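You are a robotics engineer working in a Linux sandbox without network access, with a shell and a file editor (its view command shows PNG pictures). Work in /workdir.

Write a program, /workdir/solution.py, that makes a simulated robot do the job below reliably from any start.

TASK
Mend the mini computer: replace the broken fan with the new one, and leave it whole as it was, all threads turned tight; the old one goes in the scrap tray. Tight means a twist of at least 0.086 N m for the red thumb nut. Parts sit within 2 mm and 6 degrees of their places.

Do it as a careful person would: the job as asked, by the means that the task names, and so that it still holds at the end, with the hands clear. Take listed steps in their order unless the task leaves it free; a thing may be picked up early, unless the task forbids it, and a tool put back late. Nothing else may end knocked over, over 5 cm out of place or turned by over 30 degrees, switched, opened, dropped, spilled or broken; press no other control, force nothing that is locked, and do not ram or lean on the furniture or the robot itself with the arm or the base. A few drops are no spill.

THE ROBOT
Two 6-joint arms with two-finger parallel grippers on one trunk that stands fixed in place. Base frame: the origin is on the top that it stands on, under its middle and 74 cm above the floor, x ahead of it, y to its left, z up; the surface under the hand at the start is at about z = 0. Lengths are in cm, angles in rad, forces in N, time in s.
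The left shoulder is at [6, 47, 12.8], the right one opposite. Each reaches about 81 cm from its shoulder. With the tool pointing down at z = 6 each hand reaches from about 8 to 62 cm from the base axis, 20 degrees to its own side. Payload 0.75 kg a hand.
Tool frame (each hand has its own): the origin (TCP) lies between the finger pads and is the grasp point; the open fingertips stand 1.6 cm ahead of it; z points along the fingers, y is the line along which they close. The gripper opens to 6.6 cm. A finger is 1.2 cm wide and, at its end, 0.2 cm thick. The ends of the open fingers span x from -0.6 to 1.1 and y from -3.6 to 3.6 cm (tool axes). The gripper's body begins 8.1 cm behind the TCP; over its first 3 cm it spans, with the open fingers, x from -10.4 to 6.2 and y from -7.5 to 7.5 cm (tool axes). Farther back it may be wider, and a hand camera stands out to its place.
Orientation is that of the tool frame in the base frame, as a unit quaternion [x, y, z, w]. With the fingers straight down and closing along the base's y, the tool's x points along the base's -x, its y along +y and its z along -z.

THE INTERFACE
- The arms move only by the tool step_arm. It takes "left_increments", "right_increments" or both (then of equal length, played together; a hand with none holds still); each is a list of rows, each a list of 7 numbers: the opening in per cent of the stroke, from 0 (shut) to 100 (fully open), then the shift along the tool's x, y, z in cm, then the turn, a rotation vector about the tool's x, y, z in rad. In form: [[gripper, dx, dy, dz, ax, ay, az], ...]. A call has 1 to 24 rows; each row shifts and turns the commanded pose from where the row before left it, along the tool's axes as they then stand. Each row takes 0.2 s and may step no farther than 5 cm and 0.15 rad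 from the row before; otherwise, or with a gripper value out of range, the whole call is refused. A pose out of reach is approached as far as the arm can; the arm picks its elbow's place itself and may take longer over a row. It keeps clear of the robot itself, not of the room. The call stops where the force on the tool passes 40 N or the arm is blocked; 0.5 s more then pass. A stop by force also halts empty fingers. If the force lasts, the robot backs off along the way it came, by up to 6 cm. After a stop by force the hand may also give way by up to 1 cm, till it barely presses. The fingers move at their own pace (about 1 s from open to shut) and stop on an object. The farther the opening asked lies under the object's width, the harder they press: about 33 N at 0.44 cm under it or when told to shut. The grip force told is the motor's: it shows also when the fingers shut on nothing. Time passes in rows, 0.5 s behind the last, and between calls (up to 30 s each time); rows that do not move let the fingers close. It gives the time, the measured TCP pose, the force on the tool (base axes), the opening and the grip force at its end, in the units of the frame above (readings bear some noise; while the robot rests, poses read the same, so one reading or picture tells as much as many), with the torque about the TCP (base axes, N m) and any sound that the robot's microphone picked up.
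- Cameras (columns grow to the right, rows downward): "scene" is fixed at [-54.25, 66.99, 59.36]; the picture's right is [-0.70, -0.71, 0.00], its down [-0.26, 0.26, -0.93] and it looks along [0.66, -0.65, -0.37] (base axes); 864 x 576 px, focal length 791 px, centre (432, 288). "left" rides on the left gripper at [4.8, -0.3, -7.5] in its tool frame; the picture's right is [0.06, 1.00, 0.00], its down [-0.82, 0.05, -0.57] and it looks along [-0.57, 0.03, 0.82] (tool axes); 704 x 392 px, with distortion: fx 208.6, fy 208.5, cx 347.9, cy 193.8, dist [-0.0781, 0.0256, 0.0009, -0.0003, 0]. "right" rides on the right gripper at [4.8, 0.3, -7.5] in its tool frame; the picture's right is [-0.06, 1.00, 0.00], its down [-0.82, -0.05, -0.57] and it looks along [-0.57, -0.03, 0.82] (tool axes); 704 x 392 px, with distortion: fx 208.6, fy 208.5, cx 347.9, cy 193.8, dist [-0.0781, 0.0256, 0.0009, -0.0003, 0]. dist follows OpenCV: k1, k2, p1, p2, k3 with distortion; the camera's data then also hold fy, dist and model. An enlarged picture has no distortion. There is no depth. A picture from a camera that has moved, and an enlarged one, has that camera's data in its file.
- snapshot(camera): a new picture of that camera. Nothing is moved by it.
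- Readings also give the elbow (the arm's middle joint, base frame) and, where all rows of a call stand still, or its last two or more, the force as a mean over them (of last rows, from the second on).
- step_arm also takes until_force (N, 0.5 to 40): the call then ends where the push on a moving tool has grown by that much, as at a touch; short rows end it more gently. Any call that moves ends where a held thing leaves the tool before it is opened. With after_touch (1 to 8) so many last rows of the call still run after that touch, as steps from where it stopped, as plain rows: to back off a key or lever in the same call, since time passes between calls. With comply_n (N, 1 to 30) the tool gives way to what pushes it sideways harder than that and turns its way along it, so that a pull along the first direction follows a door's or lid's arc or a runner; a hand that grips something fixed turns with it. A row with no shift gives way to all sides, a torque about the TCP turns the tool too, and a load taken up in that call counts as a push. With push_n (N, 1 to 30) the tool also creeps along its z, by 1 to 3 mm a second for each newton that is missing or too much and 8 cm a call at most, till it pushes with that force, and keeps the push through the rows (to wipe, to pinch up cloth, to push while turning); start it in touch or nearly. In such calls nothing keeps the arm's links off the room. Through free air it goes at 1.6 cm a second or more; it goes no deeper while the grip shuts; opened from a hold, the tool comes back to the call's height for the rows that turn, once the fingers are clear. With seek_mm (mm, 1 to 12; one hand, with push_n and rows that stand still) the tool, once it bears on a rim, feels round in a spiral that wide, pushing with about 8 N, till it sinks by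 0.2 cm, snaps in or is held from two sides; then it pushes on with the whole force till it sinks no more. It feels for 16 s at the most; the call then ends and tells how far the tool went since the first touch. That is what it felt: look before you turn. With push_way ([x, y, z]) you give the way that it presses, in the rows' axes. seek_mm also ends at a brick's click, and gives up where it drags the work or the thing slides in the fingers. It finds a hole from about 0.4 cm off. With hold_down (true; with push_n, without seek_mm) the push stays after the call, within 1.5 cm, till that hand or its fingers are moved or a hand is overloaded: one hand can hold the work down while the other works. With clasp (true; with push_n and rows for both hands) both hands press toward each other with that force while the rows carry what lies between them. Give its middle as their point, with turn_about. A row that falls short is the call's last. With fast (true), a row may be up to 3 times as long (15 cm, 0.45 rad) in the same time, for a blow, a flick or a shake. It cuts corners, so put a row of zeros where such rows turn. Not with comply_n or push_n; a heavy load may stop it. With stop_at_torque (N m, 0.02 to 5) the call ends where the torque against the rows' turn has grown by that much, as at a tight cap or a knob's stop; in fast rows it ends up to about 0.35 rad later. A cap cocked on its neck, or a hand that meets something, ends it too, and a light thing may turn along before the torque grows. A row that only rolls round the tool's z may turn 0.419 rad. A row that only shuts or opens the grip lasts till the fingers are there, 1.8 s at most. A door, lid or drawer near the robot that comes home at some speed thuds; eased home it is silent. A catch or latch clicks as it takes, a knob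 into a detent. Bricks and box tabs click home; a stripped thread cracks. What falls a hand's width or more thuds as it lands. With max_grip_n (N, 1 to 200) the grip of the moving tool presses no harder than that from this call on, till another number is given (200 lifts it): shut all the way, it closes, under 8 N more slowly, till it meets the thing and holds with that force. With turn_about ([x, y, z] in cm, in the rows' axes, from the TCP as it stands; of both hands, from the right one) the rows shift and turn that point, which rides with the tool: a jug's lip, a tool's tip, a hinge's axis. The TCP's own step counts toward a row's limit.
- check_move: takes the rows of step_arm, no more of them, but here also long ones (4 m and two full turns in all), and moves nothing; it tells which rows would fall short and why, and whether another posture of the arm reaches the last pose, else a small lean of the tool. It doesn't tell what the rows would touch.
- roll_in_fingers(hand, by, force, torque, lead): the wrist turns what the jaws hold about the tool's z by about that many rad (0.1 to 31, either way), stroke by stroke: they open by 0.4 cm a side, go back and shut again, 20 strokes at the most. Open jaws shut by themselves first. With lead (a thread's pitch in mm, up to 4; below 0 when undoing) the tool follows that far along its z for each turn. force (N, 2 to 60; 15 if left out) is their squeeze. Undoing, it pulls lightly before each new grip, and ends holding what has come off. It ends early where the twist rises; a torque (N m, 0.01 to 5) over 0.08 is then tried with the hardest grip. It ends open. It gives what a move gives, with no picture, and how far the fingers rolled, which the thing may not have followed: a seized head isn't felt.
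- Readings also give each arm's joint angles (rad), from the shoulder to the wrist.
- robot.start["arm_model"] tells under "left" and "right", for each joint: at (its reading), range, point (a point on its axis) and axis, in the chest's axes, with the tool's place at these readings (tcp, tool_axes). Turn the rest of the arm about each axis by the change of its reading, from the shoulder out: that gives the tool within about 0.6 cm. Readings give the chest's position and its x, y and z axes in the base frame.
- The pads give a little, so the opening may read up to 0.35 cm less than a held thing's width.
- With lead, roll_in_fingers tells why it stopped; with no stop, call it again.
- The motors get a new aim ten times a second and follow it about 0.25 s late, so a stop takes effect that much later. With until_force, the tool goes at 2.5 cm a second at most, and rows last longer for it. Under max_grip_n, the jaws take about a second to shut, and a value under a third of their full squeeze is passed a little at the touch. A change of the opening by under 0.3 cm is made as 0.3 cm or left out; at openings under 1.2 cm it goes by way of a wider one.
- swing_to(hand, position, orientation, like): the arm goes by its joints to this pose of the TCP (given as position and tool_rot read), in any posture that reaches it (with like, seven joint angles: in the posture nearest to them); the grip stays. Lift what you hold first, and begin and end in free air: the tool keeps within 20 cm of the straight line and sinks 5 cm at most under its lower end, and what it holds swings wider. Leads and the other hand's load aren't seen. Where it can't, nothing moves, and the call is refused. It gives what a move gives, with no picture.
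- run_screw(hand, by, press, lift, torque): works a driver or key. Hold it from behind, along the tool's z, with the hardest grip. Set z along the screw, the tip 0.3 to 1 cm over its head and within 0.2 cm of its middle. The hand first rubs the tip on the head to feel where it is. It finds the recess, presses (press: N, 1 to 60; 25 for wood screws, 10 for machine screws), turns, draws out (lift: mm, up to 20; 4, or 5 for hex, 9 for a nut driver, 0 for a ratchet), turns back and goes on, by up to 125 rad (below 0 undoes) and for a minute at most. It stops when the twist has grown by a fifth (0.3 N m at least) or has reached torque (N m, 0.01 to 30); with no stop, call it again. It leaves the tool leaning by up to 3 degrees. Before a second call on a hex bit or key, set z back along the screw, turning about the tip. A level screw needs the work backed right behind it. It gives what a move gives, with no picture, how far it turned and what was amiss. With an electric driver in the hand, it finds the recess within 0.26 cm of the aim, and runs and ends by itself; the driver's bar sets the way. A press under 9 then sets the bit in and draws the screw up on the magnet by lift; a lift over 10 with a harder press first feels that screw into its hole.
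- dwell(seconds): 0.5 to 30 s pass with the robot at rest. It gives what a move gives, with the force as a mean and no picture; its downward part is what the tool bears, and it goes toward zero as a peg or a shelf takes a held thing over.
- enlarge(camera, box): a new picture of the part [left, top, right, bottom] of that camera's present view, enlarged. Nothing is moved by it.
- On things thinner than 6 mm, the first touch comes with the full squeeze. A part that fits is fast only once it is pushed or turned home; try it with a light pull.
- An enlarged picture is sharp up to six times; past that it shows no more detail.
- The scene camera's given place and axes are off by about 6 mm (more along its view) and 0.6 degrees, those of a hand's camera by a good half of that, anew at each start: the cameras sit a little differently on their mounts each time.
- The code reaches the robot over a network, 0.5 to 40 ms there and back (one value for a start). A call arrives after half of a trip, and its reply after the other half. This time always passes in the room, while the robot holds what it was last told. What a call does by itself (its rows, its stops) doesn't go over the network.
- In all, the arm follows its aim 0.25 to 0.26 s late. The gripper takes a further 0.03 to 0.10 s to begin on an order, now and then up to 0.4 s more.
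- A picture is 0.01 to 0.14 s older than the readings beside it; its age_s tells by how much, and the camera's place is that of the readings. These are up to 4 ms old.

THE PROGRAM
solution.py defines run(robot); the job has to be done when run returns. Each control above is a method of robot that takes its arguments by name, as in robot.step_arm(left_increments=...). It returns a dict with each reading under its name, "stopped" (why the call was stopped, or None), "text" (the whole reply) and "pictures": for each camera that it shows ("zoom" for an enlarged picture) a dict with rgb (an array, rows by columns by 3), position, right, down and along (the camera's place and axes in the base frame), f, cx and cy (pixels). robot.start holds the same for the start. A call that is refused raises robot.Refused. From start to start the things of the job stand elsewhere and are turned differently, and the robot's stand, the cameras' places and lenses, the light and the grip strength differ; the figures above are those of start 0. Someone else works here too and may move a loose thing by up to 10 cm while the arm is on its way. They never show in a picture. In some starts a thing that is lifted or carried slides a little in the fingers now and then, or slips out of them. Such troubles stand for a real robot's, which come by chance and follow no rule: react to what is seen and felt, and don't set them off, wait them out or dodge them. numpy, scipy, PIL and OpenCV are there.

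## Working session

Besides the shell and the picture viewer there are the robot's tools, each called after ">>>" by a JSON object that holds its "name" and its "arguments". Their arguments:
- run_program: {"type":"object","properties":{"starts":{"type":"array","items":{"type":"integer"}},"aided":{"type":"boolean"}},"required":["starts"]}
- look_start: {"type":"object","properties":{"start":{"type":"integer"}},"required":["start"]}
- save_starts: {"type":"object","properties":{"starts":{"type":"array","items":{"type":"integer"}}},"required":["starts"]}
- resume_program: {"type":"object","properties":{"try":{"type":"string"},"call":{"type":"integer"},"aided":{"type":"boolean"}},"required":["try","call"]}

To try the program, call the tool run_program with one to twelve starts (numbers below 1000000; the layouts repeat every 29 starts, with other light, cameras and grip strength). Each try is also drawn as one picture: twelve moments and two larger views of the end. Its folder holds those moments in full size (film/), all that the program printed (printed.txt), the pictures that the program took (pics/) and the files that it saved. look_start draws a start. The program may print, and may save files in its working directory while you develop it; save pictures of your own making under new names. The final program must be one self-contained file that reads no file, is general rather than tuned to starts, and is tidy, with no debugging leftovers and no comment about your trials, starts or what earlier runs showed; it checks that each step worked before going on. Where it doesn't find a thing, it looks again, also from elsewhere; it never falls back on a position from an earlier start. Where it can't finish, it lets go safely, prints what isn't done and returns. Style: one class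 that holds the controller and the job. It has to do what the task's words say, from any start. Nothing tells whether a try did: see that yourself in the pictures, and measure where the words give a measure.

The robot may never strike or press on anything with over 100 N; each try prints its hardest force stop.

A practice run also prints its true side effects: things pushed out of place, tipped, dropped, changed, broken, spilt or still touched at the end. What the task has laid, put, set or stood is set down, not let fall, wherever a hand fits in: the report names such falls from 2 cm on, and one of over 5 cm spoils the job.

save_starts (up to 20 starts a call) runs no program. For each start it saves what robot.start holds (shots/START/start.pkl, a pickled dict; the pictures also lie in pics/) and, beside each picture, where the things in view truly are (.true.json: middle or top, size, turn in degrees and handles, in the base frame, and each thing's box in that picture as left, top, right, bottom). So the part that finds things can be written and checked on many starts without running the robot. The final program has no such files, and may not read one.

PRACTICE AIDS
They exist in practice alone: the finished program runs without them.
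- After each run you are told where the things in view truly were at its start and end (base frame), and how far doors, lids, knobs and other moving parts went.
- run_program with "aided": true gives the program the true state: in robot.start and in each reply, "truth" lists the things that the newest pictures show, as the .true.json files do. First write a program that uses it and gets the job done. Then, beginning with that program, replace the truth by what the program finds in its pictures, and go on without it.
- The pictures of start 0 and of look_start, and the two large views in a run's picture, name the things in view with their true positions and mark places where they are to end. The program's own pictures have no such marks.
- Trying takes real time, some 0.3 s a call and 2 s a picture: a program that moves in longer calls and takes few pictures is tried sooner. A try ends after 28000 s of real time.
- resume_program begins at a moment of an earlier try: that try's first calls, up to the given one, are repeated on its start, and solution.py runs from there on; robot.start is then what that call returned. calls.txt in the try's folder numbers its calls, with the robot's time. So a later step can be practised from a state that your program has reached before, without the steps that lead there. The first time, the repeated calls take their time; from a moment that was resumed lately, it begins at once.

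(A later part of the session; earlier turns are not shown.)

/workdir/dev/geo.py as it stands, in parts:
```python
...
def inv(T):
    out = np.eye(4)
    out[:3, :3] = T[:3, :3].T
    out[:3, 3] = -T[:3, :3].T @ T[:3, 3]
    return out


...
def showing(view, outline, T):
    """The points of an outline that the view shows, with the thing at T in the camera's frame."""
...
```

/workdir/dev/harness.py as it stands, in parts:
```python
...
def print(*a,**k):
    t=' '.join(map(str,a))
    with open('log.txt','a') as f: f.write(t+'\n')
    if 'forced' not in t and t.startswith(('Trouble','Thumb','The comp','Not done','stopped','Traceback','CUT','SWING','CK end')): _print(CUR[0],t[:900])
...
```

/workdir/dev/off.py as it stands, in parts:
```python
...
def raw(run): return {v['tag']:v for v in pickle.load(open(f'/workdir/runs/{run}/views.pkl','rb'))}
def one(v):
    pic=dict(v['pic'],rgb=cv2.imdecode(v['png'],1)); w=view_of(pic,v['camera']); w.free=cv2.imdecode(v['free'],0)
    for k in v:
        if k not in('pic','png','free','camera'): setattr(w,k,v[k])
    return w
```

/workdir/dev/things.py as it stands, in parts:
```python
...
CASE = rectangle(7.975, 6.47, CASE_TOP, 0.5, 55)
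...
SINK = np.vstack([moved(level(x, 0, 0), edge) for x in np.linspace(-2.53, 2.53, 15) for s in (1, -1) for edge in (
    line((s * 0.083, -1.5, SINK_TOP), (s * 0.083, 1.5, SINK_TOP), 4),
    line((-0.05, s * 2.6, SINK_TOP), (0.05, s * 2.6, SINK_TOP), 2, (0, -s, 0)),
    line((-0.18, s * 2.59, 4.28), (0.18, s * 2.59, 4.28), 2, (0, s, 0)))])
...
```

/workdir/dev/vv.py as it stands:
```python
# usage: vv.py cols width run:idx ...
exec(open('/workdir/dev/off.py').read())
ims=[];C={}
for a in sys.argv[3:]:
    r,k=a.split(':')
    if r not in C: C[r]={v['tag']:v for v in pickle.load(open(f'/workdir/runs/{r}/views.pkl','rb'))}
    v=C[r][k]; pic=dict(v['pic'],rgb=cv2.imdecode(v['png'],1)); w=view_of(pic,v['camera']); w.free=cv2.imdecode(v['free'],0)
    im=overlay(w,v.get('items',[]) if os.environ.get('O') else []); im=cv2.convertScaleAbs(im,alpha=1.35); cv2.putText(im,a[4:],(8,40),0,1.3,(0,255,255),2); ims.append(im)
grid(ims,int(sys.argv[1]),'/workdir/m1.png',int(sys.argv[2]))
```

```bash
cd /workdir && cat dev/ctl.py; cat dev/harness.py
```

```text
MOUNTS = {'left': pose((4.8, -0.29, -7.43), np.radians((-28.07, -26.42, 83.60))),
          'right': pose((4.8, 0.29, -7.43), np.radians((-26.90, -28.50, 90.23)))}
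MAST = [(np.eye(4), block(5, 5, 0, 6)), (np.eye(4), block(3, 3, 0, 60))]
DITHER = np.array([0.016, 0.026, -0.021, 0.031, 0.023, 0.039])     # beyond each joint's friction
REACH = 59.5                          # from shoulder to wrist, with the elbow still bent a little
WRIST = (0, 0, -20)                   # in the tool's frame
ROLL = 2.9                            # how far the wrist is rolled either way
FULL_OPEN = 6.6
CLEAR = 13.0                          # at this height the tool passes over everything with its load
GAUGED = 0.01                         # the doubt in a hand camera's tilt, once its arm has been gauged
LEANING = 0.1                         # from this tilt on, a thing is not taken to lie flat
HOLD_FORCE = 32.0                     # of the hand that holds the computer down
TRIES = 14                            # of each step
# Where to try next, outward and sideways, when a thing is blocked on the studs' tips.
HUNT = 0.08 * np.array([(0, 0), (0, 0), (-1, 0), (0, 1), (0, -1), (1, 0), (-1.3, 1.3), (-1.3, -1.3), (-2, 0)])


class Mender:
    """Works both arms.  The worker does all the work on the computer; the helper holds it down and
    carries what lies beyond the worker's reach.  A step that goes wrong raises RuntimeError."""

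    def __init__(self, robot):
        self.robot = robot
        self.now = robot.start
        self.arms = [self.make_arm(hand) for hand in ('left', 'right')]
        self.worker, self.helper = self.arms
        self.scene = SimpleNamespace(hand='scene', doubt=0.02, held=None, turn=np.eye(4))
        self.pc, self.lost = None, False      # the computer's pose, and whether it has to be looked for
        self.fixtures = MAST + [(level(*arm.shoulder[:2], 0), block(7, 7, 0, 22)) for arm in self.arms]
        self.way_back = []            # the helper's aims on its way to pressing on the computer
        self.tray = make_thing('scrap tray', TRAY, block(5.5, 6.5, 0, 2.8), np.pi, hue=46, cell=0.12)
        self.old_fan = make_fan('broken fan')
        self.new_fan = make_fan('new fan', hue=18, underside=np.vstack([FAN_FRAME, STRUTS]))
        self.filter = make_plate('dust filter', FILTER, 0.6, 0.42, hue=215)
        self.guard = make_plate('finger guard', GUARD, 0.5, 0.34)
        self.nuts = [make_nut(stud) for stud in STUDS]
        self.things = [self.old_fan, self.new_fan, self.filter, self.guard, *self.nuts, self.tray]
        for thing in (self.old_fan, self.filter, self.guard, *self.nuts):
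            thing.place = self.seat(thing)

    def make_arm(self, hand):
        """An arm's model and state.  aim is the joint angles that the last command stands for, offset the
        error of their readings, hold the pose of the held thing in the hand, and pc the computer's pose
        as this arm has measured it."""
        model, chest = self.now['arm_model'][hand], np.array(self.now['chest position'])
        tool = pose(model['tcp'] + chest, Rotation.from_matrix(np.transpose(model['tool_axes'])).as_rotvec())
        axes, points = np.array(model['axis'])[JOINTS], np.array(model['point'])[JOINTS] + chest
        signs = np.r_[np.ones(5), -np.sign(axes[5] @ tool[:3, 2])]      # so that both wrists roll the same way
        axes[5], points[5] = -tool[:3, 2], tool[:3, 3]
        arm = SimpleNamespace(
            hand=hand, signs=signs, zero=signs * np.array(model['at'])[JOINTS], points=points,
            axes=axes / np.linalg.norm(axes, axis=1, keepdims=True), tool=tool, shoulder=np.r_[points[0, :2], chest[2]],
            offset=np.zeros(6), mount=MOUNTS[hand], doubt=0.08, opening=FULL_OPEN,
            held=None, hold=None, parked=False, pc=None)
        arm.aim = self.joints(arm)
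        return arm

    def other(self, arm):
        return self.helper if arm is self.worker else self.worker

    # ------------------------------------------------------------ readings
    def joints(self, arm):
        """Joint angles as read, taken from the pose reading, which is the finer one."""
        rough = arm.signs * np.array(self.now[arm.hand + '_joint angles'])[JOINTS]
        read = pose(self.now[arm.hand + '_position'], Rotation.from_quat(self.now[arm.hand + '_tool_rot']).as_rotvec())
        fine = inverse(arm, read, rough)
        return rough if fine is None else fine

    def tool(self, arm):
        return forward(arm, self.joints(arm) + arm.offset)[0]

    def width(self, arm):
        return self.now[arm.hand + '_gripper_width']

    def lift(self, arm):
        """The upward force on the tool."""
        return self.now.get(arm.hand + '_mean force', self.now[arm.hand + '_ft_force'])[2]

    # ------------------------------------------------------------ motion
    def play(self, arm, path, **options):
        """Lead the aim through joint angles, one row each."""
        rows = []
        for q in path:
            step = twist(inv(forward(arm, arm.aim)[0]) @ forward(arm, q)[0])
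            most = 0.41 if np.abs(step[:5]).max() < 1e-7 else 0.14
            pieces = int(max(np.linalg.norm(step[:3]) / 4.5, np.abs(q - arm.aim).max() / 0.41,
                             np.linalg.norm(step[3:]) / most)) + 1
            places = [forward(arm, arm.aim + (q - arm.aim) * k / pieces)[0] for k in range(pieces + 1)]
            rows += [[100 * arm.opening / FULL_OPEN, *twist(inv(a) @ b).round(6).tolist()]
                     for a, b in zip(places, places[1:])]
            arm.aim = np.array(q)
        for first in range(0, len(rows), 24):
            self.now = self.robot.step_arm(**{arm.hand + '_increments': rows[first:first + 24]}, **options)
            if self.now['stopped'] or 'out of reach' in self.now['text']:
                print('CUT', self.now['stopped'], [l for l in self.now['text'].split('\n') if 'out of reach' in l])  #D
                arm.aim = self.joints(arm)
                raise RuntimeError(f"the {arm.hand} arm stopped: {self.now['stopped'] or 'out of reach'}")

    def glide(self, arm, end, rows, **options):
        """Lead the aim evenly to those joint angles and let the arm catch up."""
        self.play(arm, [arm.aim + (end - arm.aim) * min(1, (k + 1) / rows) for k in range(rows + 2)], **options)

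    def aimed(self, arm):
        """The true pose of the tool that the aim stands for."""
        return forward(arm, arm.aim + arm.offset)[0]

    def aim_for(self, arm, goal, near=None):
        """The aim that brings the tool to a true pose."""
        q = inverse(arm, goal, (arm.aim if near is None else near) + arm.offset)
        if q is None:
            raise RuntimeError('a place is out of reach')
        return q - arm.offset

    def move(self, arm, goal, stride=2.5):
        """Go along a straight line to a true pose, rolling the way that the wrist's range allows."""
        start = self.aimed(arm)
        shift, turn = goal[:3, 3] - start[:3, 3], turn_of(inv(start) @ goal)
        n = int(max(np.linalg.norm(shift) / 2, np.linalg.norm(turn) / 0.3)) + 1
        knots = [arm.aim]
        for s in np.arange(1, n + 1) / n:
            knots.append(self.aim_for(arm, pose(shift * s) @ start @ pose(turn=turn * s), knots[-1]))
        knots = np.array(knots)
        unwind = np.clip(wrap(knots[-1, 5]), -3.0, 3.0) - knots[-1, 5]
        knots[:, 5] += np.linspace(0, unwind, n + 1)
        rows = int(max(np.linalg.norm(shift) / stride, np.linalg.norm(turn + (0, 0, unwind)) / 0.13)) + 1
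        at = np.arange(1, rows + 3) / rows * n
        self.play(arm, np.transpose([np.interp(at, np.arange(n + 1), k) for k in knots.T]))

    def swing(self, arm, q):
        """Go to an aim joint by joint, as is needed to bend the wrist over to its other side."""
        T = forward(arm, q)[0]
        self.now = self.robot.swing_to(hand=arm.hand, position=T[:3, 3].tolist(),
                                       like=np.insert(arm.signs * q, 2, 0).tolist(),
                                       orientation=Rotation.from_matrix(T[:3, :3]).as_quat().tolist())
        arm.aim = q
        if self.now['stopped'] or np.abs(self.joints(arm) - q).max() > 0.3:
            print('SWING', q, self.joints(arm), self.now['stopped'])  #D
            arm.aim = self.joints(arm)
            raise RuntimeError(f'the {arm.hand} arm did not swing round')

    def shake(self, arm, end, size=1.0, rows=21):
        """Take the aim to end under a dying dither, which leaves no joint held off by its friction."""
        start = arm.aim
        self.play(arm, [start + (end - start) * min(1, (k + 1) / 6) + DITHER * size * (-1) ** k * (1 - k / rows)
                        for k in range(rows)] + [end] * 3)

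    def settle(self, arm, goal, within=0.1, height=0.2):
        """Bring the tool to a true pose, that closely sideways and in height, or nearly so after many tries.
        What the joints fall short of the aim is taken into the aim, so that the next command makes up for it."""
        gaps = []
        for n in range(40):
            self.shake(arm, self.aim_for(arm, goal))
            arm.aim = arm.aim + (self.joints(arm) - arm.aim) * max(0.8 / (n + 1), 0.25)
            miss = twist(inv(goal) @ self.tool(arm))
            if max(np.linalg.norm(miss * (1, 1, 0, 2, 2, 2)) / within, abs(miss[2]) / height) < 1 + n / 20:
                print('  settle', n + 1, (miss * MM).round(1))  #D
                return
            gaps.append(np.linalg.norm(miss[:3]))
            if n > 2 and min(gaps[-4:]) > 0.6:
                break
        print('  settle failed', n + 1, (miss * MM).round(1))  #D
        raise RuntimeError(f'the {arm.hand} hand does not get to its place')

    def lowered(self, arm, depth):
        """The aim lowered by the shoulder alone, which disturbs the tool's place sideways the least."""
        return arm.aim - depth / forward(arm, arm.aim)[1][2, 1] * np.eye(6)[1]

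    def dip(self, arm, depth):
        self.glide(arm, self.lowered(arm, depth), int(abs(depth) / 0.15) + 1)

    def heave(self, arm, q, turns, pull):
        """Pull upward with that force from the aim q; turns is the joints' give.  What the shoulder cannot
        lift is jacked up with the elbow, stroke by stroke, while the shoulder's friction holds it."""
        short = max(pull - SHOULDER_SPARE / abs(turns[1] * STIFFNESS[1]), 0.0)
        end = q + turns * (pull - short + min(short, 5) * np.eye(6)[1])
        if short:
            stroke = np.clip(2 * short * turns, -0.025, 0.025) * np.eye(6)[2]
            self.play(arm, [end + side * stroke for side in (-1, -1, 1, 1) * 3])
        self.shake(arm, end, 0.5, 8)

    def relax(self, arm):
        """Stop pushing or pulling."""
        self.glide(arm, self.joints(arm), 3)

    def roll(self, arm, end, stride=0.4):
        self.glide(arm, np.r_[arm.aim[:5], end], int(abs(end - arm.aim[5]) / stride) + 1)

    def jaws(self, arm, opening, **options):
        arm.opening = opening
        self.play(arm, [arm.aim] * 3, **options)

    # ------------------------------------------------------------ getting about
    def bearing(self, arm, T):
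        """The direction in which a place lies from the arm's shoulder."""
        return np.arctan2(*(T[:3, 3] - arm.shoulder)[1::-1])

    def distance(self, arm, T):
        return np.hypot(*(T[:3, 3] - arm.shoulder)[:2])

    def excess(self, arm, goal):
        """By how much a pose lies too far out, as a level shift."""
        wrist = apply(goal, WRIST) - arm.shoulder
        return wrist * (1, 1, 0) * max(0.0, 1 - np.sqrt(max(REACH ** 2 - wrist[2] ** 2, 0)) / np.hypot(*wrist[:2]))

    def drawn_in(self, arm, goal):
        return pose(-self.excess(arm, goal)) @ goal

    def rise(self, arm, height):
        """Go straight up to that height at least, from where the joints really are."""
        arm.aim = np.clip(arm.aim, self.joints(arm) - DITHER / 2, self.joints(arm) + DITHER / 2)
        here = self.aimed(arm)
        if here[2, 3] < height - 0.3:
            self.move(arm, self.drawn_in(arm, level(0, 0, height - here[2, 3]) @ here), 1.0)

    def travel(self, arm, goal):
        """Go to a pose over the things on the table and round the mast, the other arm out of the way."""
        self.park(self.other(arm))
        arm.parked = False
        self.cross(arm, goal)

    def cross(self, arm, goal):
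        self.rise(arm, CLEAR)
        above = self.drawn_in(arm, level(0, 0, max(0.0, CLEAR - goal[2, 3])) @ goal)
        here = self.aimed(arm)
        way = above[:3, 3] - here[:3, 3]
        share = -here[:2, 3] @ way[:2] / (way[:2] @ way[:2] + 1e-9)
        nearest = here[:3, 3] + share * way
        if 0.1 < share < 0.9 and np.hypot(*nearest[:2]) < 15:
            nearest[:2] *= 16 / np.hypot(*nearest[:2])
            self.move(arm, self.drawn_in(arm, level(*nearest, self.bearing(arm, pose(nearest))) @ DOWN))
        self.move(arm, above)
        if goal[2, 3] < CLEAR:
            self.move(arm, self.drawn_in(arm, goal), 1.0)

    def park(self, arm):
        if not arm.parked:
            self.cross(arm, level(28, 0.85 * arm.shoulder[1], 28) @ DOWN)
            arm.parked = True

    def obstacles(self, solids, but=None):
        """Blocks that cover what stands on the table; those solids stand for the computer."""
        loose = [(thing.pose, thing.solid) for thing in self.things if thing.pose is not None and thing is not but]
        return [(self.pc, solid) for solid in solids] + self.fixtures + loose

    def comfort(self, arm, goal):
        """How well a tool pose suits an arm: the less roll, lean and stretch it needs, the better, and
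        the wrist must stay within its range and away from the shoulder."""
        stretch = np.linalg.norm(self.excess(arm, level(0, 0, 4) @ goal))
        cramp = max(19 - self.distance(arm, goal @ pose(WRIST)), 0)
        q = np.array([self.bearing(arm, goal) * arm.axes[0, 2], 0, 1.3, 0, 1.6, 0])
        q[5] = -yaw_of(inv(forward(arm, q)[0]) @ goal)
        q = inverse(arm, self.drawn_in(arm, level(0, 0, 4) @ goal), q)
        if q is None:
            return -20.0
        roll = abs(wrap(q[5]))
        return (-0.25 * roll - 9 * (roll > 2.75 or not 0.3 < q[4] < 2.0) - 3 * stretch - cramp
                - 2 * tilt_of(goal @ DOWN) ** 2)

    def ease(self, arm, goal, width, but=None):
        """How good a tool pose is, by its comfort and the room for the hand, open round a thing of that width."""
        hand = hand_points(min(width + 1.6, FULL_OPEN))
        points, computer = apply(goal, hand), [CASE_SOLID, block(2.7, 2.7, 0, self.stack_top()), *STUD_SOLIDS]
        gap = min(room(points, self.obstacles(computer, but)).min(), points[hand[:, 2] < -TIP, 2].min(), 2.5)
        return gap + 3 * min(gap, 0) + self.comfort(arm, goal)

    def free_spot(self, shared):
        """A bare place on the robot's side of the table, which both arms reach if it is to be shared."""
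        def over(values, limit):
            return np.maximum(values - limit, 0)
        spots = np.array([(x, y, 1.0) for x in np.arange(0, 24, 0.5) for y in np.arange(-40, 40, 0.5)])
        near, far, mast, case = (np.hypot(*(spots - point)[:, :2].T) for point in (
            self.worker.shoulder, self.helper.shoulder, 0, self.pc[:3, 3]))
        stretch = np.maximum(near, far) if shared else near
        gap = room(spots, self.obstacles([CASE_SOLID]))
        cost = (3 * over(5.5, gap) + 0.7 * over(8.5, gap) + 0.5 * over(16, mast) + 0.03 * case
                + 1.2 * over(25, np.minimum(near, far)) + 0.5 * over(spots[:, 0], 19)
                + 0.1 * over(stretch, 40) + over(stretch, 54) + 9 * over(stretch, 56.4))
        if not shared:
            cost += 0.5 * over(self.distance(self.helper, self.pc) + 5, far) + 2 * over(spots[:, 0], 19)
        return level(*spots[cost.argmin(), :2], 0)

import pickle,base64,zlib,traceback,time
np.set_printoptions(precision=3,suppress=True,linewidth=220)
MM=np.array([10,10,10,57.3,57.3,57.3])
_print=print; BRIEF=[]
def print(*a,**k):
    t=' '.join(map(str,a))
    with open('log.txt','a') as f: f.write(t+'\n')
    if 'forced' not in t and t.startswith(('Trouble','Thumb','The comp','Not done','stopped','Traceback','CUT','SWING','CK end')): _print(CUR[0],t[:900])
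CUR=[0]
class Counter:
    def __init__(s,robot,n): s.r=robot; s.n=n; s.start=robot.start; s.Refused=robot.Refused; s.truth=robot.start.get('truth')
    def __getattr__(s,name):
        f=getattr(s.r,name)
        def g(**k):
            r=f(**k); s.n+=1
            if 'truth' in r: s.truth=r['truth']
            for l in r['text'].split('\n'):
                if 'sound' in l or 'heard' in l: print('SOUND',s.n,l)
            return r
        return g
class Stop(Exception): pass
CK={}; VIEWS=[]; T0=time.time(); FAILS=[]
def ck(m,name):
    d={k:v for k,v in vars(m).items() if k!='robot' and not callable(v)}
    d['now']={k:v for k,v in d['now'].items() if k!='pictures'}
    CK[name]=(m.robot.n,pickle.dumps(d)); print('CK',name,'call',m.robot.n,'t',m.now['t'],'real',round(time.time()-T0),flush=True)
def keep(view,tag,**k):
    VIEWS.append(dict(tag=str(len(VIEWS)),kind=tag,pic={a:b for a,b in view.pic.items() if a!='rgb'},png=cv2.imencode('.png',view.rgb)[1],camera=view.camera,free=cv2.imencode('.png',view.free)[1],**k))
def begin(m,k,name):
    if k<getattr(m,'step',0): return False
    m.step=CUR[0]=k; print('=====',k,name); ck(m,str(k))
    if k>=UNTIL: raise Stop()
    return True
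def fail(m,trouble):
    FAILS.append(trouble); print('FAIL at call',m.robot.n,' < '.join(f'{f.name}:{f.lineno}' for f in traceback.extract_tb(trouble.__traceback__)[::-1]))
    ck(m,f'f{len(FAILS)}')
    if len(FAILS)>=MAXFAIL: raise Stop()
def say(m,tag,hand='left'):
    print(tag,'|',' | '.join(l for l in m.now['text'].split('\n') if not l.startswith(('right_' if hand=='left' else 'left_','chest',hand+'_elbow',hand+' joints'))))
def exp(m): m.mend()
def run(robot):
    if STATE:
        m=Mender.__new__(Mender); m.__dict__.update(pickle.loads(zlib.decompress(base64.b64decode(STATE[1])))); m.robot=Counter(robot,STATE[0])
    else: m=Mender(Counter(robot,0))
    try: exp(m)
    except Stop: print('stopped')
    except Exception as e: print('Traceback',repr(e)[:200]); print(' ',traceback.format_exc())
    ck(m,'end')
    pickle.dump(CK,open('ck.pkl','wb')); pickle.dump(VIEWS,open('views.pkl','wb'))
```

```bash
cd /workdir && O=1 python3 dev/vv.py 2 900 039_start44:143 039_start44:144 042_start33:143 042_start33:144 048_start26:158 048_start26:159 048_start12:146 051_start21:206; for r in 039_start44 042_start33 048_start26; do echo == $r; awk '/===== 6/,/===== 7/' runs/$r/log.txt | grep -E "^ pc|tracking|dipped|load|Trouble" | head -12; done
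```

```text
== 039_start44
 load 137 0.81 [-0.   0.   0.  -0.  -0.   0.1]
 load 138 0.78 [-0.  -0.   0.  -0.1 -0.  -0.2]
 load 142 0.9 [-0.4 -0.2  0.1 -0.1  0.1 -0.4]
  tracking 0.7795275590551181
 pc 143 0.85 [27.503  9.471  7.859] [-45.491   0.205]
  tracking 0.6403508771929824
 pc 144 0.98 [28.211  8.72   7.791] [-45.594   0.235]
 load 145 0.84 [ 0.2  0.  -0.2  0.2 -0.1  0.1]
 pc 146 0.95 [28.231  8.728  7.806] [-45.536   0.178]
 load 147 0.91 [-0.  -0.  -0.  -0.1  0.  -0. ]
  dipped [[0.1, -0.1, -2.3], [0.2, -0.2, -2.5]] -1.18
 pc 148 1.0 [28.219  8.742  7.809] [-45.534   0.113]
== 042_start33
 load 137 0.85 [-0.4  0.  -0.   0.2  0.2 -0.2]
 load 138 0.81 [-0.  -0.  -0.   0.   0.1  0. ]
 load 142 0.81 [-0.2 -0.2  0.1  0.1  0.1 -0.4]
 pc 143 0.9 [33.483  5.405  7.768] [-96.622   0.125]
  tracking 0.7168141592920354
 pc 144 0.95 [33.362  4.678  7.798] [-96.658   0.192]
 load 145 0.9 [-0.1  0.  -0.   0.1  0.2  0. ]
 pc 146 0.97 [33.404  4.682  7.802] [-96.586   0.231]
 load 147 0.93 [ 0.1  0.  -0.  -0.1 -0.1  0. ]
  dipped [[0.3, -0.3, -2.0], [0.3, -0.2, -2.4]] 3.59
 pc 148 1.0 [33.408  4.656  7.798] [-96.595   0.142]
 load 149 0.94 [ 0.  0. -0.  0. -0. -0.]
== 048_start26
 load 143 0.89 [-0.2  0.1  0.2  0.   0.1  0. ]
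Trouble: forced drop of new fan
 load 152 0.84 [-0.1  0.  -0.3 -0.1 -0.1  0.2]
 load 153 0.83 [ 0.  -0.  -0.  -0.   0.1  0.1]
 load 157 0.9 [ 0.1  0.9  0.2 -0.  -0.1 -0.6]
  tracking 0.4634146341463415
 pc 158 0.97 [14.154 15.832  7.794] [-79.223   0.216]
 pc 159 0.94 [14.156 15.831  7.808] [-79.271   0.225]
 load 160 0.88 [-0.  -0.1 -0.1 -0.1  0.1  0. ]
 pc 161 0.88 [14.169 15.844  7.836] [-79.18    0.239]
 load 162 0.92 [-0.   0.1 -0.   0.1 -0.2 -0. ]
  dipped [[0.0, -0.2, -4.0], [0.3, -0.3, -4.7]] 3.95
```

View /workdir/m1.png

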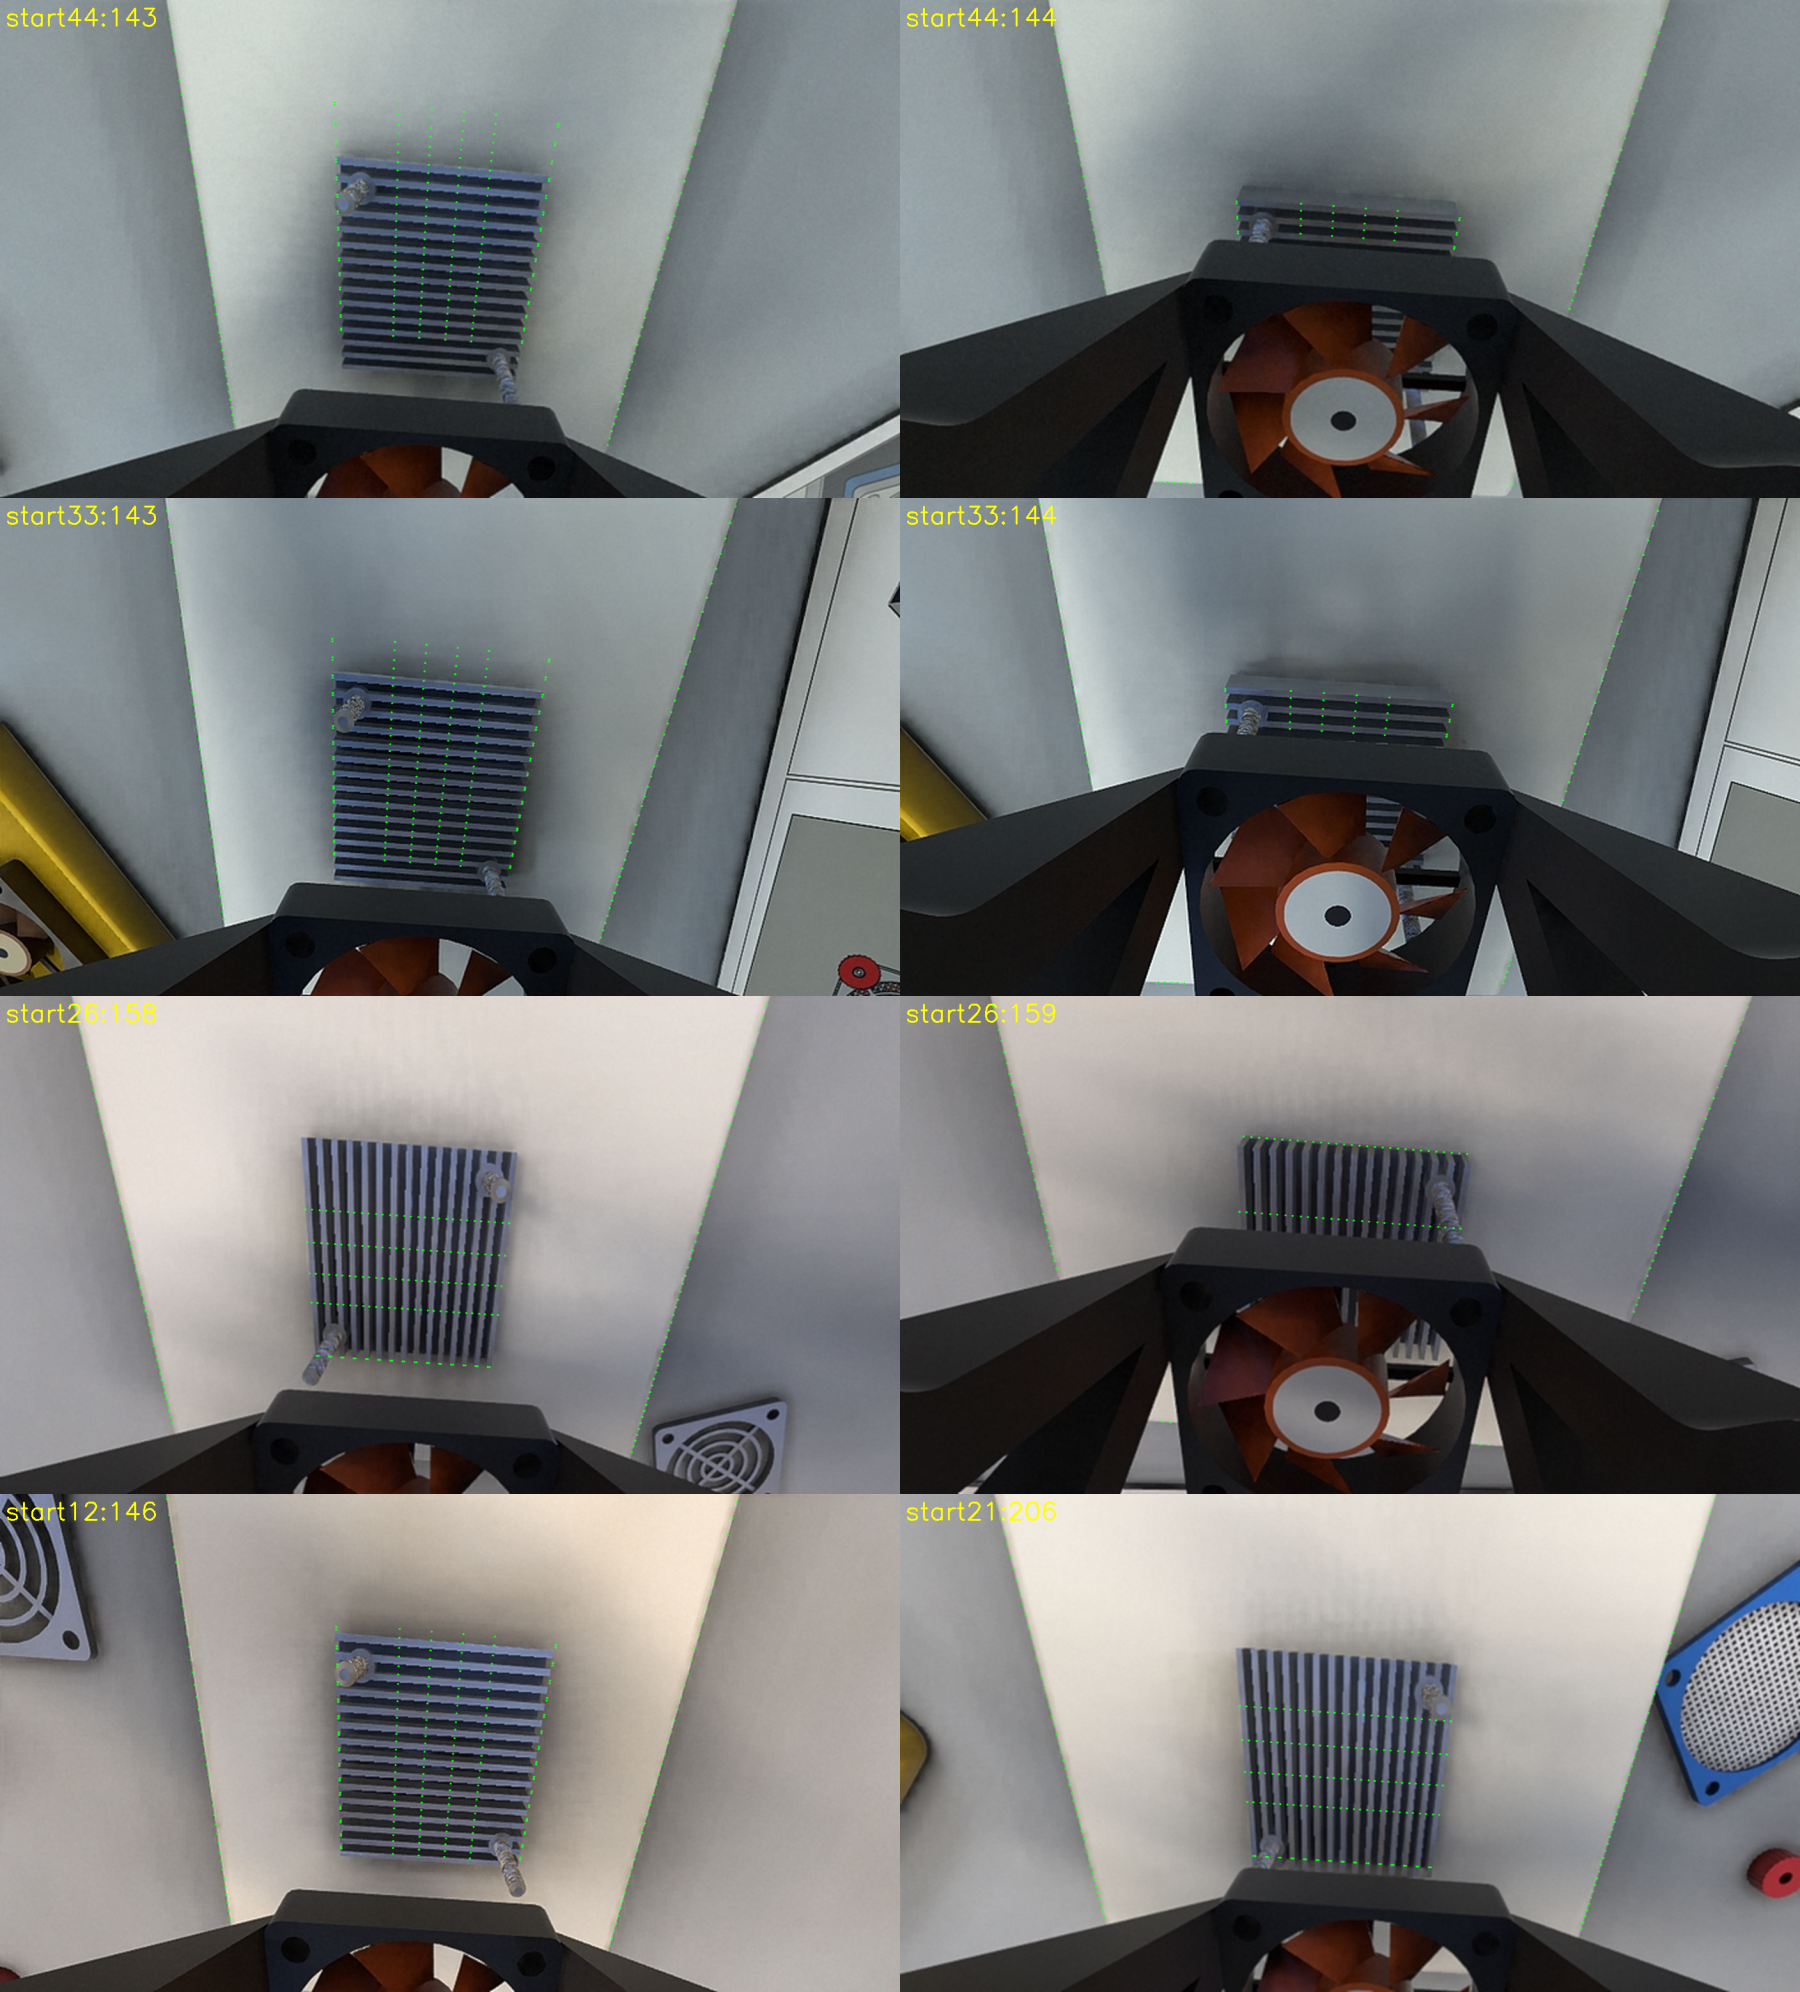

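```bash
cd /workdir && for r in 042_start33 048_start26 039_start44; do echo == $r; awk '/===== 5/,/===== 6/' runs/$r/log.txt | grep -E "^ pc|tracking|Trouble" | awk 'NR<3 || NR%3==0 {print} {l=$0} END{print l}' | tail -12; done
cat > dev/p14.py <<'E'
exec(open('/workdir/dev/off.py').read())
import re
for run,ks in (('039_start44',(143,144)),('042_start33',(143,144)),('048_start26',(158,159))):
    R=raw(run)
    for k in ks:
        v=one(R[str(k)]); c=inv(v.T)
        print(run,k,'camera in pc',c[:3,3],'f',round(v.pic['f']), 'case pts',[len(showing(v,CASE[55*i:55*i+55],v.T)) for i in range(4)],'sink',len(showing(v,SINK,v.T)))
E
python3 dev/p14.py
```

```text
== 042_start33
 pc 94 1.0 [33.365  4.647  7.79 ] [-96.695   0.189]
 pc 96 1.0 [33.36   4.647  7.812] [-96.659   0.287]
 pc 98 0.88 [33.35   4.633  7.808] [-96.731   0.113]
 pc 104 0.88 [33.35   4.635  7.788] [-96.664   0.231]
 pc 110 0.88 [33.336  4.647  7.774] [-96.64    0.151]
 pc 116 0.87 [33.356  4.632  7.781] [-96.707   0.21 ]
 pc 122 0.86 [33.35   4.647  7.76 ] [-96.649   0.29 ]
  tracking 0.7910447761194029
 pc 128 0.81 [33.358  5.351  7.758] [-96.651   0.016]
== 048_start26
  tracking 0.5454545454545454
 pc 104 1.0 [14.198 15.832  7.782] [-79.288   0.243]
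 pc 106 0.99 [14.204 15.785  7.826] [-79.302   0.164]
 pc 112 0.81 [14.201 15.851  7.829] [-79.155   0.027]
  tracking 0.7906976744186046
  tracking 0.7555555555555555
 pc 122 0.79 [14.035 16.741  7.834] [-79.176   0.06 ]
 pc 128 0.85 [14.035 16.711  7.784] [-79.245   0.047]
Trouble: forced drop of broken fan
== 039_start44
 pc 91 1.0 [28.253  8.708  7.795] [-45.525   0.273]
 pc 93 1.0 [28.295  8.701  7.854] [-45.47    0.135]
 pc 95 1.0 [28.251  8.719  7.858] [-45.455   0.072]
 pc 101 1.0 [28.245  8.722  7.849] [-45.502   0.041]
 pc 107 1.0 [28.222  8.721  7.825] [-45.476   0.03 ]
 pc 113 1.0 [28.224  8.748  7.829] [-45.531   0.06 ]
 pc 119 0.98 [28.213  8.736  7.795] [-45.561   0.09 ]
 pc 123 0.89 [28.174  8.764  7.777] [-45.582   0.088]
039_start44 143 camera in pc [-2.204 -0.485 21.025] f 424 case pts [0, 42, 0, 38] sink 180
039_start44 144 camera in pc [-7.469 -0.302 18.926] f 468 case pts [6, 28, 0, 24] sink 32
042_start33 143 camera in pc [-2.732 -0.858 20.971] f 422 case pts [0, 41, 0, 38] sink 180
042_start33 144 camera in pc [-6.863 -0.604 18.903] f 467 case pts [5, 31, 0, 24] sink 36
048_start26 158 camera in pc [-0.918 -2.736 21.49 ] f 431 case pts [49, 0, 53, 0] sink 150
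048_start26 159 camera in pc [-0.301 -6.295 19.331] f 480 case pts [29, 4, 34, 0] sink 60
```

```bash
cd /workdir && cat > dev/p15.py <<'E'
import re,glob,numpy as np
rows=[];N=0
for f in sorted(glob.glob('/workdir/runs/0[345]*/log.txt')):
    run=f.split('/')[3]
    if run<'039': continue
    seq=[];trk=None;step=None
    for l in open(f):
        if l.startswith('====='): step=l.split()[1]
        if l.startswith('  tracking'): trk=float(l.split()[1])
        m=re.match(r' pc (\d+) ([\d.]+) \[(.*?)\] \[(.*?)\]',l)
        if m: seq.append((step,int(m[1]),float(m[2]),np.array(m[3].split(),float),float(m[4].split()[0]),trk)); trk=None
    N+=sum(s[0]!='0' for s in seq)
    for i,s in enumerate(seq):
        if s[5] is None or s[0] in('0',None) or i==0: continue
        y=np.radians(s[4]); R=np.array([[np.cos(y),np.sin(y)],[-np.sin(y),np.cos(y)]])
        j=R@(s[3]-seq[i-1][3])[:2]*10
        later=[t[3] for t in seq[i+1:i+8] if t[2]>.93]
        e=R@(s[3]-later[0])[:2]*10 if later else np.array([np.nan]*2)
        rows.append((s[2]-s[5],run,s[0],s[1],round(s[5],2),s[2],j.round(1),e.round(1)))
print(N,len(rows))
for r in sorted(rows,key=lambda r:r[0]):
    if r[0]>0.006 or np.abs(r[6]).max()>1.5: print(round(r[0],2),*r[1:6],'jump',r[6],'err',r[7],'<<<' if np.abs(r[7]).max()>2 else '')
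E
python3 dev/p15.py
```

```text
6160 104
0.0 048_start12 6 146 0.67 0.67 jump [-2.7  1.3] err [-2.1  1.1] <<<
0.0 039_start30 5 141 0.76 0.76 jump [-0.1 -3. ] err [ 2.5 -4.4] <<<
0.01 048_start25 4 76 0.79 0.8 jump [-0.4  0.1] err [nan nan] 
0.01 039_start39 10 299 0.78 0.79 jump [0.2 0.1] err [-0.6 -0.5] 
0.01 051_start19 9 314 0.76 0.77 jump [-0.  -0.1] err [nan nan] 
0.01 051_start21 7 268 0.78 0.79 jump [0.4 0.2] err [-0.1  0.2] 
0.01 039_start34 10 274 0.77 0.78 jump [-0.5 -0.1] err [nan nan] 
0.01 051_start21 5 169 0.79 0.8 jump [-0.1 -0.1] err [-0.2 -0.7] 
0.01 039_start40 5 104 0.76 0.77 jump [-0.   0.1] err [nan nan] 
0.01 048_start9 5 153 0.79 0.8 jump [ 0.  -1.2] err [ 0.3 -1.2] 
0.01 048_start26 5 116 0.79 0.8 jump [-0.1 -0.3] err [-0.3  0.5] 
0.01 039_start39 10 297 0.77 0.78 jump [-0.2 -0.1] err [-0.7 -0.5] 
0.01 051_start19 9 313 0.76 0.77 jump [0.3 0.2] err [nan nan] 
0.01 042_start69 10 281 0.79 0.8 jump [ 0.  -0.2] err [nan nan] 
0.01 042_start48 5 111 0.74 0.75 jump [0.2 0.1] err [nan nan] 
0.01 042_start48 5 117 0.79 0.8 jump [0.3 0.1] err [nan nan] 
0.01 051_start21 5 161 0.78 0.79 jump [ 0.1 -6.1] err [nan nan] 
0.01 051_start21 5 173 0.8 0.81 jump [0.3 0. ] err [-0.1 -0.7] 
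0.01 051_start19 9 315 0.75 0.76 jump [0.1 0.1] err [nan nan] 
0.01 039_start34 10 271 0.79 0.8 jump [ 0.2 -0.1] err [nan nan] 
0.02 048_start25 4 80 0.78 0.8 jump [ 0.2 -0.1] err [-0.2  0.5] 
0.02 051_start19 9 308 0.79 0.81 jump [0.5 0.6] err [nan nan] 
0.02 039_start30 5 153 0.79 0.81 jump [-1.2 -0.6] err [ 0.6 -0.5] 
0.02 048_start26 4 93 0.79 0.81 jump [-0.1 -0.1] err [-0.4  0.1] 
0.02 048_start26 4 95 0.78 0.8 jump [-8.6 -0.3] err [-9.1 -0.2] <<<
0.02 039_start40 5 112 0.75 0.77 jump [0.1 0.4] err [nan nan] 
0.02 042_start48 5 103 0.77 0.79 jump [0.1 0.1] err [nan nan] 
0.02 048_start25 4 88 0.78 0.8 jump [-11.6   0.4] err [-12.1   0.7] <<<
0.02 042_start33 5 128 0.79 0.81 jump [-7.  -0.6] err [-6.7 -0.8] <<<
0.02 051_start21 5 157 0.79 0.81 jump [0.2 5.9] err [nan nan] 
0.02 039_start30 5 137 0.77 0.79 jump [-0.6 -5.9] err [nan nan] 
0.02 042_start69 10 276 0.78 0.8 jump [0.3 0.2] err [nan nan] 
0.02 051_start19 9 310 0.76 0.78 jump [ 0.1 -0.2] err [nan nan] 
0.02 039_start39 10 294 0.66 0.68 jump [ 0.4 -0.3] err [-0.5 -0.6] 
0.02 048_start26 5 114 0.8 0.82 jump [-0.2  0.3] err [nan nan] 
0.03 039_start40 5 110 0.77 0.8 jump [ 0.1 -0.6] err [nan nan] 
0.03 039_start30 5 143 0.74 0.77 jump [ 0.2 -0.9] err [ 2.7 -5.3] <<<
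0.03 039_start30 5 149 0.76 0.79 jump [0.6 6. ] err [2.6 1.7] <<<
0.03 042_start48 5 105 0.77 0.8 jump [-0.  -0.1] err [nan nan] 
0.04 051_start21 5 175 0.8 0.84 jump [-2.8 -0.2] err [-2.9 -0.9] <<<
0.05 039_start30 5 145 0.75 0.8 jump [0. 1.] err [ 2.7 -4.3] <<<
0.07 039_start44 6 143 0.78 0.85 jump [-9.7  0.2] err [-10.3   0.2] <<<
0.11 048_start26 5 122 0.68 0.79 jump [-8.6  0.1] err [-9.2  0.5] <<<
0.17 051_start21 6 209 0.77 0.94 jump [-0.2  3.6] err [-0. -0.] 
0.23 042_start33 6 144 0.72 0.95 jump [ 7.4 -0.4] err [ 0.1 -0.4] 
0.25 039_start41 6 141 0.75 1.0 jump [ 1.3 -0.4] err [-0.3  0. ] 
0.29 048_start12 6 147 0.71 1.0 jump [ 2.1 -1.1] err [ 0.  -0.2] 
0.34 039_start44 6 144 0.64 0.98 jump [10.3 -0.2] err [-0.1 -0.2] 
0.39 051_start5 9 287 0.54 0.93 jump [-1.5  1.2] err [-0.7  0.3] 
0.39 051_start21 6 206 0.51 0.9 jump [ 2.8 -2.6] err [-0.1 -3.5] <<<
0.4 051_start21 9 332 0.5 0.9 jump [-1.5  1.3] err [nan nan] 
0.41 042_start93 9 274 0.51 0.92 jump [ 1.7 -2.3] err [-1.4  1.6] 
0.45 048_start26 5 104 0.55 1.0 jump [ 7.9 -0. ] err [-0.5  0. ] 
0.46 048_start26 10 321 0.5 0.96 jump [-3.9 -0.2] err [-0.9  0.1] 
0.47 048_start25 5 98 0.53 1.0 jump [12.2 -0.3] err [nan nan] 
0.48 039_start34 9 249 0.49 0.97 jump [ 3.4 -0.7] err [0.1 0.3] 
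0.49 051_start3 9 428 0.38 0.87 jump [-3.3  0.5] err [nan nan] 
0.51 048_start26 6 158 0.46 0.97 jump [ 8.9 -0.5] err [-0. -0.] 
0.53 042_start63 9 272 0.37 0.9 jump [ 2.9 -1.6] err [nan nan] 
0.55 042_start33 10 282 0.35 0.9 jump [-3.1 -3.7] err [-0.1  0.1] 
0.59 042_start151 9 285 0.31 0.9 jump [ 3.6 -4.1] err [-0.1  0.7] 
```

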